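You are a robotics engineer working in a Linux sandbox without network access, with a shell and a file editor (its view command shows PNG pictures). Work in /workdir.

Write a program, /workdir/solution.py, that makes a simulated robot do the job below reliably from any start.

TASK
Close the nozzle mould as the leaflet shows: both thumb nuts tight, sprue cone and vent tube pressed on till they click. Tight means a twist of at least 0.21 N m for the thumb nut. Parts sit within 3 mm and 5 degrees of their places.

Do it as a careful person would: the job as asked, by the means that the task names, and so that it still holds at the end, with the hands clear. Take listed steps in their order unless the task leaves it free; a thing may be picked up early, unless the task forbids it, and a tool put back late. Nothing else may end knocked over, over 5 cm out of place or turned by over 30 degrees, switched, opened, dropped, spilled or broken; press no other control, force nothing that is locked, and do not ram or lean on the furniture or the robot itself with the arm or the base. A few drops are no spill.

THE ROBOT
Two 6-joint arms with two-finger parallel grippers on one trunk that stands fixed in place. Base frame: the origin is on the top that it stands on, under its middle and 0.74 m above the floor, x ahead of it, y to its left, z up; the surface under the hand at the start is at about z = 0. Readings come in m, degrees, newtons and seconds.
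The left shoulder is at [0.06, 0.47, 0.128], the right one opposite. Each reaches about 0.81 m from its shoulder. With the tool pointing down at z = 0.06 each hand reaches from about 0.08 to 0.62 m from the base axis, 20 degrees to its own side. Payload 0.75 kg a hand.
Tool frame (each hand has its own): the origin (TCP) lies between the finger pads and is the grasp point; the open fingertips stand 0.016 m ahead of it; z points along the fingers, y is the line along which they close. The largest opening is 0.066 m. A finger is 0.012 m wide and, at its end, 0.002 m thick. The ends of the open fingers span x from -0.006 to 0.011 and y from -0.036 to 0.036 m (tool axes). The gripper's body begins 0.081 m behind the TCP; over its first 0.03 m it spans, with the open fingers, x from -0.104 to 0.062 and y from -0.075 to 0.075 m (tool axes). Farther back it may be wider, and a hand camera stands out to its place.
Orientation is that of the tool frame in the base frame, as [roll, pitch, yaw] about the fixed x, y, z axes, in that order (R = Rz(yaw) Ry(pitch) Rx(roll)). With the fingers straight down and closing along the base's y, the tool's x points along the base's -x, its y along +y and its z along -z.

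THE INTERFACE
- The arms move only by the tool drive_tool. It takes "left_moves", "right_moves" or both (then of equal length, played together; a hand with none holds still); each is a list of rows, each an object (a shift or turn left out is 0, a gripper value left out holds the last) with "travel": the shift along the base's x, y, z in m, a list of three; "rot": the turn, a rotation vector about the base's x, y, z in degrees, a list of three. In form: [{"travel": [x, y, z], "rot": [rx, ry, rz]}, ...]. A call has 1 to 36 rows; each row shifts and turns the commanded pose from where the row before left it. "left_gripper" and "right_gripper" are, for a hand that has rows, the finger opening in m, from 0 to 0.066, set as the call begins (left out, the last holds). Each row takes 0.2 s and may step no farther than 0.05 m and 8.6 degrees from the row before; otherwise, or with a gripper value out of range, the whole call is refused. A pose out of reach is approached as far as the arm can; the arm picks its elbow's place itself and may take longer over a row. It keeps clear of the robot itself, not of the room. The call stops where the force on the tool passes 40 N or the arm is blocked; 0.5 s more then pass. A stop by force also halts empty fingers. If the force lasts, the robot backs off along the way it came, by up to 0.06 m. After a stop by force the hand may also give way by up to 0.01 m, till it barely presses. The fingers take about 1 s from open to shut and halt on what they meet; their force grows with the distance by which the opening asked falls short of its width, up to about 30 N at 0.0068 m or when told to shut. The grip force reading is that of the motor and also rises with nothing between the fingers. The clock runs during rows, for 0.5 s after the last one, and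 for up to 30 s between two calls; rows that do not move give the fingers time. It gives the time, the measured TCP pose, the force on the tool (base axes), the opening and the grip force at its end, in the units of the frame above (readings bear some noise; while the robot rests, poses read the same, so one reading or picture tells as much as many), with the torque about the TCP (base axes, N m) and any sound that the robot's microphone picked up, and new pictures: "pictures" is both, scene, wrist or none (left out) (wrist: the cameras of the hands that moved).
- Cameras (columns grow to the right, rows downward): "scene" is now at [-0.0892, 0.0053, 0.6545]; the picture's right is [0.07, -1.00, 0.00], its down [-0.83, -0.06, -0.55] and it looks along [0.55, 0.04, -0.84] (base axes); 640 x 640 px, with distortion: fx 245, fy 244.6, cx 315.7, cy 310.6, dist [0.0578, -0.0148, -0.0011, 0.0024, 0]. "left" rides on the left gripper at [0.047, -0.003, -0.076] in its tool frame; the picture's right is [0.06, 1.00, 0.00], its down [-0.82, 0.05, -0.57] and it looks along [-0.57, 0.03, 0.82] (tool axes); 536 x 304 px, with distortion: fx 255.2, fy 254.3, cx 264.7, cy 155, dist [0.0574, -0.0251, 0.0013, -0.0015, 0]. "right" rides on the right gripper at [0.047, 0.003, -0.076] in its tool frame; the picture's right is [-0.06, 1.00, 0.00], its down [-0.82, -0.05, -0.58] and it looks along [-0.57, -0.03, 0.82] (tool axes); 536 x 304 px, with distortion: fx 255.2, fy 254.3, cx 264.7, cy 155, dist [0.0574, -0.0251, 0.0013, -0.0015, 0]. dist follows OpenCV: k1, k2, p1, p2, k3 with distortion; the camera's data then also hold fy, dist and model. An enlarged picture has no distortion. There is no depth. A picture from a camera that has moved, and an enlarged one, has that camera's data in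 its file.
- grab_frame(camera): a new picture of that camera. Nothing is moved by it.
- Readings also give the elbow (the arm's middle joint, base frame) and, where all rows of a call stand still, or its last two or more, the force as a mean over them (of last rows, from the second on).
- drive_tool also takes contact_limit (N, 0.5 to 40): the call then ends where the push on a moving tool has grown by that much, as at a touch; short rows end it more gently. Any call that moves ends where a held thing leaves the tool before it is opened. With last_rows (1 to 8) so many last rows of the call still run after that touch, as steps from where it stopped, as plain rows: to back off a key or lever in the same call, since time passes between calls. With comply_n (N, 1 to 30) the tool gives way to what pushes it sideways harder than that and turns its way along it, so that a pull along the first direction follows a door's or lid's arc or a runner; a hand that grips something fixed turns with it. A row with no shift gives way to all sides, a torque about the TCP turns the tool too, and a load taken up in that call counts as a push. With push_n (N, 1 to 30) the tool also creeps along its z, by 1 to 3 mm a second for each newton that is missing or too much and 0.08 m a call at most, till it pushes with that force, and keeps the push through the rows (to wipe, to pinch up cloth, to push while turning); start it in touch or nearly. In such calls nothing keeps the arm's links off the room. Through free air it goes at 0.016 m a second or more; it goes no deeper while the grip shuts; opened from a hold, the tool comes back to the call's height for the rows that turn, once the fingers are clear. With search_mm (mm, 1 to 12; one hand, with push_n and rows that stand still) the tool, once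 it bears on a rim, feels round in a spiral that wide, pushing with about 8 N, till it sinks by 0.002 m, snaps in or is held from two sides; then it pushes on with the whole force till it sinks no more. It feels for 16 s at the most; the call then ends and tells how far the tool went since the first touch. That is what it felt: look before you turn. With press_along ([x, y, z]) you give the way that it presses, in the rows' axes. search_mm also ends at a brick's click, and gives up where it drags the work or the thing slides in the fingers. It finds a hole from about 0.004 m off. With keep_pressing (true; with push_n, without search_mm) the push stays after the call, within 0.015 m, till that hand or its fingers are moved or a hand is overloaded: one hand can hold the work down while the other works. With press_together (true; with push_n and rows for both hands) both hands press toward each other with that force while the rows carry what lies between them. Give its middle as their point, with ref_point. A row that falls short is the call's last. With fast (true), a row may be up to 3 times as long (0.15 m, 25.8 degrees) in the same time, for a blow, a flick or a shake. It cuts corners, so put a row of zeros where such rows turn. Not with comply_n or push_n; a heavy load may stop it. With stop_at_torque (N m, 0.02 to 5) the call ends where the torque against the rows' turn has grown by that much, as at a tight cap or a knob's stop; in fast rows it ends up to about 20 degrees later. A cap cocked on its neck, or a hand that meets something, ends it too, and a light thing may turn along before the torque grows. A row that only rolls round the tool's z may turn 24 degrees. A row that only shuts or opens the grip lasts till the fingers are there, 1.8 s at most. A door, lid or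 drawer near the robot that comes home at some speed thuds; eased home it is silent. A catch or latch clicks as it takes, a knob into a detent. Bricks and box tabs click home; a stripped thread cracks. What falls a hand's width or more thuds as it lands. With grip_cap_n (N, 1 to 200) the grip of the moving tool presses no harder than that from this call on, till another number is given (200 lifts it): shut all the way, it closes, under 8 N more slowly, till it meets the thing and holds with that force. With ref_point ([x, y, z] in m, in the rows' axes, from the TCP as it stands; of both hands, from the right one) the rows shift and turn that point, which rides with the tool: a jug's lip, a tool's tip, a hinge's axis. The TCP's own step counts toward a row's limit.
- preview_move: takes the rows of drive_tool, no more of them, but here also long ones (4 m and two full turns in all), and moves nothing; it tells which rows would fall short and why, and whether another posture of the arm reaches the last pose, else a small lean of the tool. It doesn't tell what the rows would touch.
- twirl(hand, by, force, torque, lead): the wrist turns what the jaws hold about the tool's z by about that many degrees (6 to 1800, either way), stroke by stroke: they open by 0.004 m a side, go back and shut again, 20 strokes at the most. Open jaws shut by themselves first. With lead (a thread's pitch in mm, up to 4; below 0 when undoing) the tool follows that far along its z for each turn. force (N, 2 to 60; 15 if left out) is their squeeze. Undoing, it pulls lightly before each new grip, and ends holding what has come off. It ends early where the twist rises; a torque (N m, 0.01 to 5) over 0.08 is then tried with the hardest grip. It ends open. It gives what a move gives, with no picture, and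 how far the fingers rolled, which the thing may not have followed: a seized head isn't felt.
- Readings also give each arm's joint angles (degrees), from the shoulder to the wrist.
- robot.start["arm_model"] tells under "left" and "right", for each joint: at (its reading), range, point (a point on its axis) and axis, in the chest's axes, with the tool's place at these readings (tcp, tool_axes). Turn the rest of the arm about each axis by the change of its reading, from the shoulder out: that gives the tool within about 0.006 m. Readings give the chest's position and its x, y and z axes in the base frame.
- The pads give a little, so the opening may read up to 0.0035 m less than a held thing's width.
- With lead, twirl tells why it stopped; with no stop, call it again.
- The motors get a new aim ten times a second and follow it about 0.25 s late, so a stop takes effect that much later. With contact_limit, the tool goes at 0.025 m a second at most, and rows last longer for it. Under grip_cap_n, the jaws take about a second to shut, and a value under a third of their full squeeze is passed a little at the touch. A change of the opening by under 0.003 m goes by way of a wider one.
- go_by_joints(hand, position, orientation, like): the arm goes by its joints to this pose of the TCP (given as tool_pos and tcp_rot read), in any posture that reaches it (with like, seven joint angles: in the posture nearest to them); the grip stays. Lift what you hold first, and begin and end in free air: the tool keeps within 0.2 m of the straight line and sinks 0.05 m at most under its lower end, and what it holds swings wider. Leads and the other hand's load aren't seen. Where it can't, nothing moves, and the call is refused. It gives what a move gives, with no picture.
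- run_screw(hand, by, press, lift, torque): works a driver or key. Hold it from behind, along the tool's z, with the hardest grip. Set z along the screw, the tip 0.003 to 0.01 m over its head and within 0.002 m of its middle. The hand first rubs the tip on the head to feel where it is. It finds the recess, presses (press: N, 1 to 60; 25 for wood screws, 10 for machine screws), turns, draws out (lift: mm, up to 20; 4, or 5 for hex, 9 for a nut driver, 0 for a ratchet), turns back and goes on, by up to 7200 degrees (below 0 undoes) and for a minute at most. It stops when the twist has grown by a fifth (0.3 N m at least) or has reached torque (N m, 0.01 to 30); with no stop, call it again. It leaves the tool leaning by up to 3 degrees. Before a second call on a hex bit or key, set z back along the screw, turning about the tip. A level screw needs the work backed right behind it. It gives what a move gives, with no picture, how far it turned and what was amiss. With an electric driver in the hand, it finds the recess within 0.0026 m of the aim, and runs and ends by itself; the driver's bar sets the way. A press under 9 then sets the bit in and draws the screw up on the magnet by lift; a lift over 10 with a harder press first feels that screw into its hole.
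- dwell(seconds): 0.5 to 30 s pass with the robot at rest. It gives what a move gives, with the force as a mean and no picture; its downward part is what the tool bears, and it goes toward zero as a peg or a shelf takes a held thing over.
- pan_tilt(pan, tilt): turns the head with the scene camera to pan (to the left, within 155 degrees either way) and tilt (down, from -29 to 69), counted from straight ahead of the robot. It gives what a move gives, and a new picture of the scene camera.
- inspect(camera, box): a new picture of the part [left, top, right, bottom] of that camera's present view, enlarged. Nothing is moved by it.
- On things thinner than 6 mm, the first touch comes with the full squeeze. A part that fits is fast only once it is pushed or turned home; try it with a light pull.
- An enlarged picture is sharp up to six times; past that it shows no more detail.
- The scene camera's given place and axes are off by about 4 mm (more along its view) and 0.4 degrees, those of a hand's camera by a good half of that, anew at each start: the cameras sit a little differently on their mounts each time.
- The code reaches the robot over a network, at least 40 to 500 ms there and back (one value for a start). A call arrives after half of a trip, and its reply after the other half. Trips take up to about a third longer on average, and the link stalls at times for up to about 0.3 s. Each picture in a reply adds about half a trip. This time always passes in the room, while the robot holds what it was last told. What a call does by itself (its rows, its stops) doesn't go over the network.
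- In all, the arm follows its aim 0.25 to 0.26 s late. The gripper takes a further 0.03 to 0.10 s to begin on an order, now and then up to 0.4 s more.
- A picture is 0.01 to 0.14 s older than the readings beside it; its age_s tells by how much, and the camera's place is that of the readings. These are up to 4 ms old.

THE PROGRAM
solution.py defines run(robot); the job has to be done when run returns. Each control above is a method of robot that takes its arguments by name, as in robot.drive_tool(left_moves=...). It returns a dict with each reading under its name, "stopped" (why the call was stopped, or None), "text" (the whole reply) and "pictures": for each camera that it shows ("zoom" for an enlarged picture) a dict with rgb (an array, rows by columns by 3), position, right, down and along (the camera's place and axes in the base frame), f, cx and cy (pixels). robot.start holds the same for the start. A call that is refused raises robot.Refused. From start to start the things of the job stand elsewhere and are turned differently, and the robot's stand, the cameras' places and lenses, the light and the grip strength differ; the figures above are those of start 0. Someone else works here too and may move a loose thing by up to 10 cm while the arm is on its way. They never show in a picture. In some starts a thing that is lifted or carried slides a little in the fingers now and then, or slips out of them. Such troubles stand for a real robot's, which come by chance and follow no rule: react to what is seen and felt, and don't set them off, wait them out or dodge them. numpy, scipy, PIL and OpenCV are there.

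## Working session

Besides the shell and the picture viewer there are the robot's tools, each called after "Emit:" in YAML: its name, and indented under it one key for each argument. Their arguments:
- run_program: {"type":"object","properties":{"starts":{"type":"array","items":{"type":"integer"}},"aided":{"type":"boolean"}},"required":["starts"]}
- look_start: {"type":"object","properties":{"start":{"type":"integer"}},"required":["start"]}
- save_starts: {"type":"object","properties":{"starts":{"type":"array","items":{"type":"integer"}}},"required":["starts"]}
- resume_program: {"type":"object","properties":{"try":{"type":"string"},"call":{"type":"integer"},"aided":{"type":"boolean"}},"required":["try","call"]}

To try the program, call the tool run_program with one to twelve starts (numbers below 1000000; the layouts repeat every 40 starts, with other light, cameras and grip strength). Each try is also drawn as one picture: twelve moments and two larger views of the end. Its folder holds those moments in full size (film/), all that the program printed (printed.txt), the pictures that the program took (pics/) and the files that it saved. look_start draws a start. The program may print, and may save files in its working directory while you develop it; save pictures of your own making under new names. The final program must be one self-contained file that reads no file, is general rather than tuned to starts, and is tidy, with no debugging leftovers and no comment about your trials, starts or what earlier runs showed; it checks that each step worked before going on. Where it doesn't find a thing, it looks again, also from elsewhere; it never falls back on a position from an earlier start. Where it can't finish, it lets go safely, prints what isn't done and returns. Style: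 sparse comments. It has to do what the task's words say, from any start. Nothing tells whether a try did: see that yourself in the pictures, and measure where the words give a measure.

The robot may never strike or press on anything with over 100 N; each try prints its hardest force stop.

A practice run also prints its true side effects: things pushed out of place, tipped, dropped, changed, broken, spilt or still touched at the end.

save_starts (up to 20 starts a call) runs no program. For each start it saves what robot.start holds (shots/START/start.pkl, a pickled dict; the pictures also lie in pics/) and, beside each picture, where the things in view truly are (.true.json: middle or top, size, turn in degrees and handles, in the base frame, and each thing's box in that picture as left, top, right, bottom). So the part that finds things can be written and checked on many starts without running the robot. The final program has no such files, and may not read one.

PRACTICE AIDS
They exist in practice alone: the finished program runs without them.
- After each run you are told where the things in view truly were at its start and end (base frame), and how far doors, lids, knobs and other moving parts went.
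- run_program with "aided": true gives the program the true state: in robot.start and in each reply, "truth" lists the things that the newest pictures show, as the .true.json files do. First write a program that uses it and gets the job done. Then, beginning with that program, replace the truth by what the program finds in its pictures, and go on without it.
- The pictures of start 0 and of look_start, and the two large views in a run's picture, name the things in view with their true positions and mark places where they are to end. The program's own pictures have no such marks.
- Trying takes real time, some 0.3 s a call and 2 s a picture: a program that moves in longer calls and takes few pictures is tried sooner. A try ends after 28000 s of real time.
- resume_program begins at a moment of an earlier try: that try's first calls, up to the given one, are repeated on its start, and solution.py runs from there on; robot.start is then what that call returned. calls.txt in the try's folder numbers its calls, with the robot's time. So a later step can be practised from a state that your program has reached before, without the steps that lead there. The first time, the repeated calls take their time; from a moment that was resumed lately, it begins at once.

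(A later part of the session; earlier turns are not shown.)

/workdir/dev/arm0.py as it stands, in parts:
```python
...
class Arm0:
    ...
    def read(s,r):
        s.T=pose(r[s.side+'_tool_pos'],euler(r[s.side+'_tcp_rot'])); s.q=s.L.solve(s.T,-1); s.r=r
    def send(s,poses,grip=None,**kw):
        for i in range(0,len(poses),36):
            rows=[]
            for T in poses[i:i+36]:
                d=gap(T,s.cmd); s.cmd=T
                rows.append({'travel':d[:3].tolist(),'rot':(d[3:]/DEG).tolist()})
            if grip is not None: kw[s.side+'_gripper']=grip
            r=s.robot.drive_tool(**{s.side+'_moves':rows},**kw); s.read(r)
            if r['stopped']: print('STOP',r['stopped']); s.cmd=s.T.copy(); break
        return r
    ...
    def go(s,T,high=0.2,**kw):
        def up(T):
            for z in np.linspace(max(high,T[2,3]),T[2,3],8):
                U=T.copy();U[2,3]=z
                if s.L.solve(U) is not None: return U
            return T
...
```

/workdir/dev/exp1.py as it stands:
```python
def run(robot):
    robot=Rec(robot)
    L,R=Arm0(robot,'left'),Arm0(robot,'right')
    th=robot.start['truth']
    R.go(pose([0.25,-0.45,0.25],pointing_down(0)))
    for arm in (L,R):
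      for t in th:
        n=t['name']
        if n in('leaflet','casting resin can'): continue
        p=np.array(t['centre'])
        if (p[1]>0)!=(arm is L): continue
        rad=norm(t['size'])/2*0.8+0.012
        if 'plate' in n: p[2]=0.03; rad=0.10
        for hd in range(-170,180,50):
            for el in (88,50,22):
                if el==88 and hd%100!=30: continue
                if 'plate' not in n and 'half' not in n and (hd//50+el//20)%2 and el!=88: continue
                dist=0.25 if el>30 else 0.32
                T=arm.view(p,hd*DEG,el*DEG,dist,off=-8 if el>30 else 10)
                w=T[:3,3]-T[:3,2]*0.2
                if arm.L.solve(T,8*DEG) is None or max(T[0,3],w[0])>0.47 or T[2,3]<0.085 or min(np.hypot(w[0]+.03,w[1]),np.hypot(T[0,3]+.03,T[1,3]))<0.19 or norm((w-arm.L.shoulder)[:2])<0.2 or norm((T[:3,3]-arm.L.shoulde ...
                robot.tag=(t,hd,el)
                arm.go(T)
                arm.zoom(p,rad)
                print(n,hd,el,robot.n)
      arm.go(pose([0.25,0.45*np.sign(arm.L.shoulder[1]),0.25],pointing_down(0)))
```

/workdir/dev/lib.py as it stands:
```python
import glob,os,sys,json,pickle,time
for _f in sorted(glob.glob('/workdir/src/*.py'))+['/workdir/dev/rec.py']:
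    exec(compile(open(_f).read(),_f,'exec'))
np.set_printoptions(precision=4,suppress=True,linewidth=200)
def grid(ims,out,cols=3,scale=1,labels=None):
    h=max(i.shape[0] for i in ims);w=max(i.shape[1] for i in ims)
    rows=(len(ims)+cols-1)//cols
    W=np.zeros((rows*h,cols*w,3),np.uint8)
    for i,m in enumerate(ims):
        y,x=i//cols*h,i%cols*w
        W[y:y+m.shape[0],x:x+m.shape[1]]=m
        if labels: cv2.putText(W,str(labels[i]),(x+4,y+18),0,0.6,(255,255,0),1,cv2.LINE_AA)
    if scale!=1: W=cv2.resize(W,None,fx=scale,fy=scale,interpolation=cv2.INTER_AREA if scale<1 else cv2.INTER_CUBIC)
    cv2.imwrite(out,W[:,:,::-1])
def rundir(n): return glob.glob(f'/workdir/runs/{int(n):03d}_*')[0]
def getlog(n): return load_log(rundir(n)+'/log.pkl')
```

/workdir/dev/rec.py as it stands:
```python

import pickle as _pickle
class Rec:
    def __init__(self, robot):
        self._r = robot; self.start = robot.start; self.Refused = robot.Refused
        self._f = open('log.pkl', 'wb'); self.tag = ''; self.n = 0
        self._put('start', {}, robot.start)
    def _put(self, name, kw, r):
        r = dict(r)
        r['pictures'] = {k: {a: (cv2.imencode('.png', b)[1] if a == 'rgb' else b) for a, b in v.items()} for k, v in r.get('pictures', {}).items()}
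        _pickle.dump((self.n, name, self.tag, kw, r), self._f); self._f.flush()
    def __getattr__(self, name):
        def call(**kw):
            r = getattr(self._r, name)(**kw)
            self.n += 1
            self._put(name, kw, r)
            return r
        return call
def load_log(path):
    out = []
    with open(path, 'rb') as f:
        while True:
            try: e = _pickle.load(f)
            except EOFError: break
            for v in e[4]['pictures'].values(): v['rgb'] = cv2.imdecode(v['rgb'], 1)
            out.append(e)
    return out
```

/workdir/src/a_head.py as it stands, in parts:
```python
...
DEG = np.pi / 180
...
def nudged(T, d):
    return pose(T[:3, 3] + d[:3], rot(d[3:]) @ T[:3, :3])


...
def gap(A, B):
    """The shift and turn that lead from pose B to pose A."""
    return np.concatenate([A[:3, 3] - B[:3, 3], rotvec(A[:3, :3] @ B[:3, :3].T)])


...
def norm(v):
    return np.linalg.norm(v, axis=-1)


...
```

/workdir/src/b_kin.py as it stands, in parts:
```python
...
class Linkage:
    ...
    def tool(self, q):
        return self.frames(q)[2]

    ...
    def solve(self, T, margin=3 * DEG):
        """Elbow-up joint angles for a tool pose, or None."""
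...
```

```bash
cd /workdir
python3 - <<'EOF'
s=open('/workdir/dev/arm0.py').read()
s=s.replace("""            if r['stopped']: print""","""            if 'out of reach' in r['text']: print('SHORT',[l for l in r['text'].split('\\n') if 'reach' in l]); s.cmd=s.T.copy(); break
            if r['stopped']: print""")
s=s.replace("""                d=gap(T,s.cmd); s.cmd=T""","""                q=s.L.solve(T,-1)
                if q is None: continue
                T=s.L.tool(np.clip(q,s.L.limits[:,0]+3*DEG,s.L.limits[:,1]-5*DEG))
                d=gap(T,s.cmd); d/=max(1,norm(d[3:])/(8.5*DEG),norm(d[:3])/0.049); s.cmd=nudged(s.cmd,d)""")
s=s.replace("if s.L.solve(U) is not None","if s.L.solve(U,8*DEG) is not None and s.L.solve(U)[2]>15*DEG")
open('/workdir/dev/arm0.py','w').write(s)
s=open('/workdir/dev/exp1.py').read()
s=s.replace("if n in('leaflet','casting resin can'): continue","if n in('leaflet','casting resin can','flange clip'): continue")
s=s.replace("for hd in range(-170,180,50):","for hd in range(-170,180,25 if 'plate' in n or 'lid' in n else 50):")
s=s.replace("for el in (88,50,22):","for el in (88,70,50,35,22) if 'plate' in n or 'lid' in n else (88,50,22):")
s=s.replace("if 'plate' not in n and 'half' not in n and (hd//50+el//20)%2 and el!=88: continue","if 'plate' not in n and 'half' not in n and 'lid' not in n and ((hd//50)%2 and el==50 or el==88 and hd!=30): continue")
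s=s.replace("or abs(arm.L.solve(T)[3])>100*DEG","or abs(arm.L.solve(T)[3])>100*DEG or arm.L.solve(T)[2]<15*DEG").replace("0.47 or","0.5 or")
open('/workdir/dev/exp1.py','w').write(s)
EOF
cat src/a_head.py src/b_kin.py dev/rec.py dev/arm0.py dev/exp1.py | sed 's/^ *print(n,hd,el,robot.n)//' > solution.py
```

```text
(no output)
```

Emit:
run_program:
  starts: [31]
  aided: true

```text
start 31: the program ran to its end; ended at 428 s after 212 calls; force stops 0; side effects: none; picture: runs/006_start31/film.png
truly, at the start (base frame, m): oval core middle [0.408, -0.076, 0.025], turned 16.0 degrees; mould half middle [0.082, 0.113, 0.028], turned 27.0 degrees; flange clip middle [0.304, -0.177, 0.022], turned -124.0 degrees; mould half middle [0.174, 0.332, 0.028], turned -39.0 degrees; flange clip middle [0.202, -0.247, 0.022], turned 122.0 degrees; mould lid middle [0.398, 0.248, 0.01], turned -91.0 degrees; thumb nut middle [0.28, -0.051, 0.008], turned 15.0 degrees; thumb nut middle [0.263, -0.282, 0.008], turned -109.0 degrees; sprue cone middle [0.158, -0.163, 0.019], turned 42.0 degrees; vent tube middle [0.211, -0.081, 0.02], turned 80.0 degrees; mould base plate middle [0.28, 0.15, 0.048], turned -90.0 degrees; leaflet middle [0.559, 0.238, 0.133], turned -85.0 degrees
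truly, at the end (base frame, m): oval core middle [0.408, -0.076, 0.025], turned 16.0 degrees; mould half middle [0.082, 0.113, 0.028], turned 27.0 degrees; flange clip middle [0.304, -0.177, 0.022], turned -124.0 degrees; mould half middle [0.174, 0.332, 0.028], turned -39.0 degrees; flange clip middle [0.202, -0.247, 0.022], turned 122.0 degrees; mould lid middle [0.398, 0.248, 0.01], turned -91.0 degrees; thumb nut middle [0.28, -0.051, 0.008], turned 15.0 degrees; thumb nut middle [0.263, -0.282, 0.008], turned -109.0 degrees; sprue cone middle [0.158, -0.163, 0.019], turned 42.0 degrees; vent tube middle [0.211, -0.081, 0.02], turned 80.0 degrees; mould base plate middle [0.28, 0.15, 0.048], turned -90.0 degrees; leaflet middle [0.559, 0.238, 0.133], turned -85.0 degrees
```

```bash
cd /workdir && cat > /tmp/t.py <<'EOF'
exec(open('/workdir/dev/lib.py').read())
log=getlog(6)
P=[(n,r['pictures']['zoom']['rgb'],tag) for n,name,tag,kw,r in log if name=='inspect']
print(len(P))
grid([p[1] for p in P],'/tmp/m.png',9,0.4,[p[0] for p in P])
print([(p[0],p[2][0]['name'][-4:],p[2][1],p[2][2]) for p in P])
EOF
python3 /tmp/t.py
```

```text
102
[(3, 'half', -170, 50), (5, 'half', -170, 22), (7, 'half', -120, 50), (9, 'half', -70, 50), (11, 'half', -20, 22), (13, 'half', -170, 50), (15, 'half', -170, 22), (17, 'half', -120, 22), (19, 'half', 30, 22), (21, 'half', 80, 50), (24, ' lid', -170, 88), (26, ' lid', -170, 70), (28, ' lid', -145, 70), (30, ' lid', -120, 70), (32, ' lid', -120, 50), (34, ' lid', -95, 70), (36, ' lid', -95, 50), (38, ' lid', -95, 35), (40, ' lid', -70, 88), (42, ' lid', -70, 70), (44, ' lid', -70, 50), (46, ' lid', -70, 35), (48, ' lid', -45, 70), (50, ' lid', -45, 50), (52, ' lid', -20, 70), (54, ' lid', -20, 50), (56, ' lid', 5, 70), (58, ' lid', 5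, 50), (60, ' lid', 5, 35), (62, ' lid', 30, 88), (64, ' lid', 30, 70), (66, ' lid', 30, 50), (68, ' lid', 30, 35), (70, ' lid', 55, 70), (72, ' lid', 55, 50), (74, ' lid', 55, 35), (76, ' lid', 80, 70), (78, ' lid', 80, 50), (80, ' lid', 80, 35), (82, ' lid', 105, 70), (84, ' lid', 105, 50), (86, ' lid', 130, 88), (88, ' lid', 130, 70), (91, 'late', -170, 88), (93, 'late', -170, 70), (95, 'late', -170, 50), (97, 'late', -170, 35), (99, 'late', -145, 70), (101, 'late', -145, 50), (103, 'late', -145, 35), (105, 'late', -120, 70), (107, 'late', -120, 50), (109, 'late', -120, 35), (111, 'late', -120, 22), (113, 'late', -95, 70), (115, 'late', -95, 50), (117, 'late', -95, 35), (119, 'late', -95, 22), (121, 'late', -70, 88), (123, 'late', -70, 70), (125, 'late', -70, 50), (127, 'late', -45, 70), (129, 'late', -45, 50), (131, 'late', -20, 70), (133, 'late', -20, 50), (135, 'late', -20, 35), (137, 'late', -20, 22), (139, 'late', 5, 70), (141, 'late', 5, 50), (143, 'late', 30, 88), (145, 'late', 30, 70), (147, 'late', 30, 50), (149, 'late', 55, 70), (151, 'late', 55, 50), (153, 'late', 80, 70), (155, 'late', 80, 50), (157, 'late', 105, 70), (159, 'late', 105, 50), (162, 'late', 155, 70), (164, 'late', 155, 50), (167, 'core', 30, 50), (169, 'core', 30, 22), (171, 'core', 80, 22), (173, ' nut', 30, 50), (175, ' nut', 130, 50), (177, ' nut', -170, 50), (180, ' nut', -70, 50), (182, ' nut', 30, 88), (184, ' nut', 130, 50), (186, 'cone', -170, 50), (188, 'cone', -170, 22), (190, 'cone', 30, 88), (192, 'cone', 30, 50), (194, 'cone', 130, 50), (196, 'cone', 130, 22), (198, 'tube', -170, 50), (201, 'tube', -70, 50), (203, 'tube', 30, 88), (205, 'tube', 30, 50), (207, 'tube', 30, 22), (209, 'tube', 130, 50), (211, 'tube', 130, 22)]
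```

View /tmp/m.png

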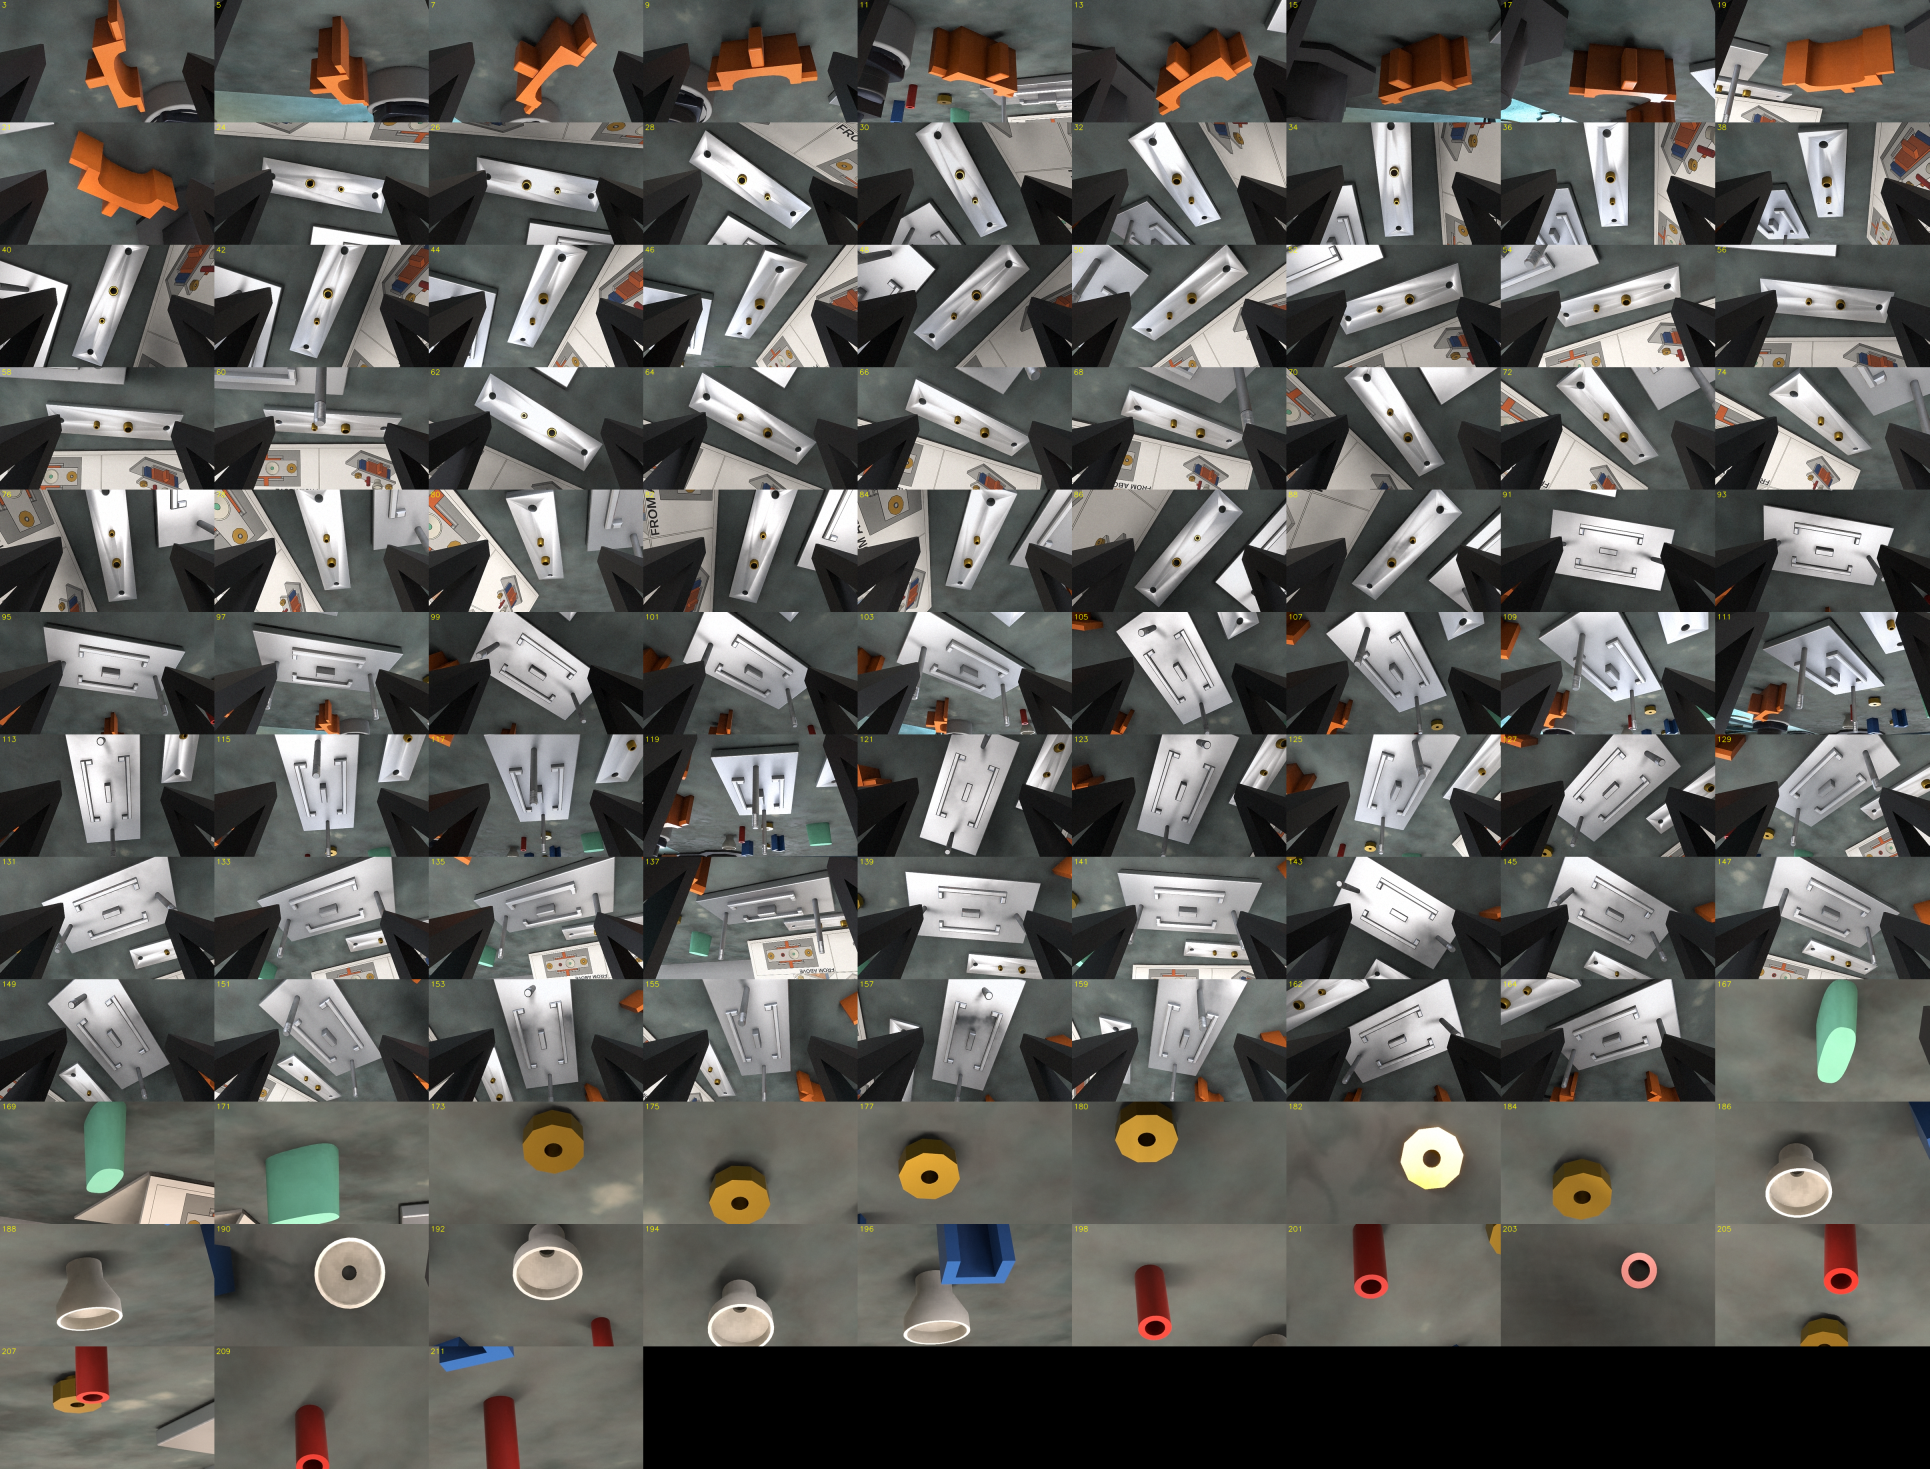

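```bash
cd /workdir && cat > /tmp/t.py <<'EOF'
exec(open('/workdir/dev/lib.py').read())
log=getlog(6)
I={n:r['pictures']['zoom']['rgb'][::-1,::-1] for n,name,tag,kw,r in log if name=='inspect'}
ns=[19,17,5,21,137,141,60,188,74]
grid([cv2.resize(I[n][:,60:-60],None,fx=1.5,fy=1.5,interpolation=cv2.INTER_CUBIC) for n in ns],'/tmp/m.png',3,1,ns)
EOF
python3 /tmp/t.py
```

```text
(no output)
```

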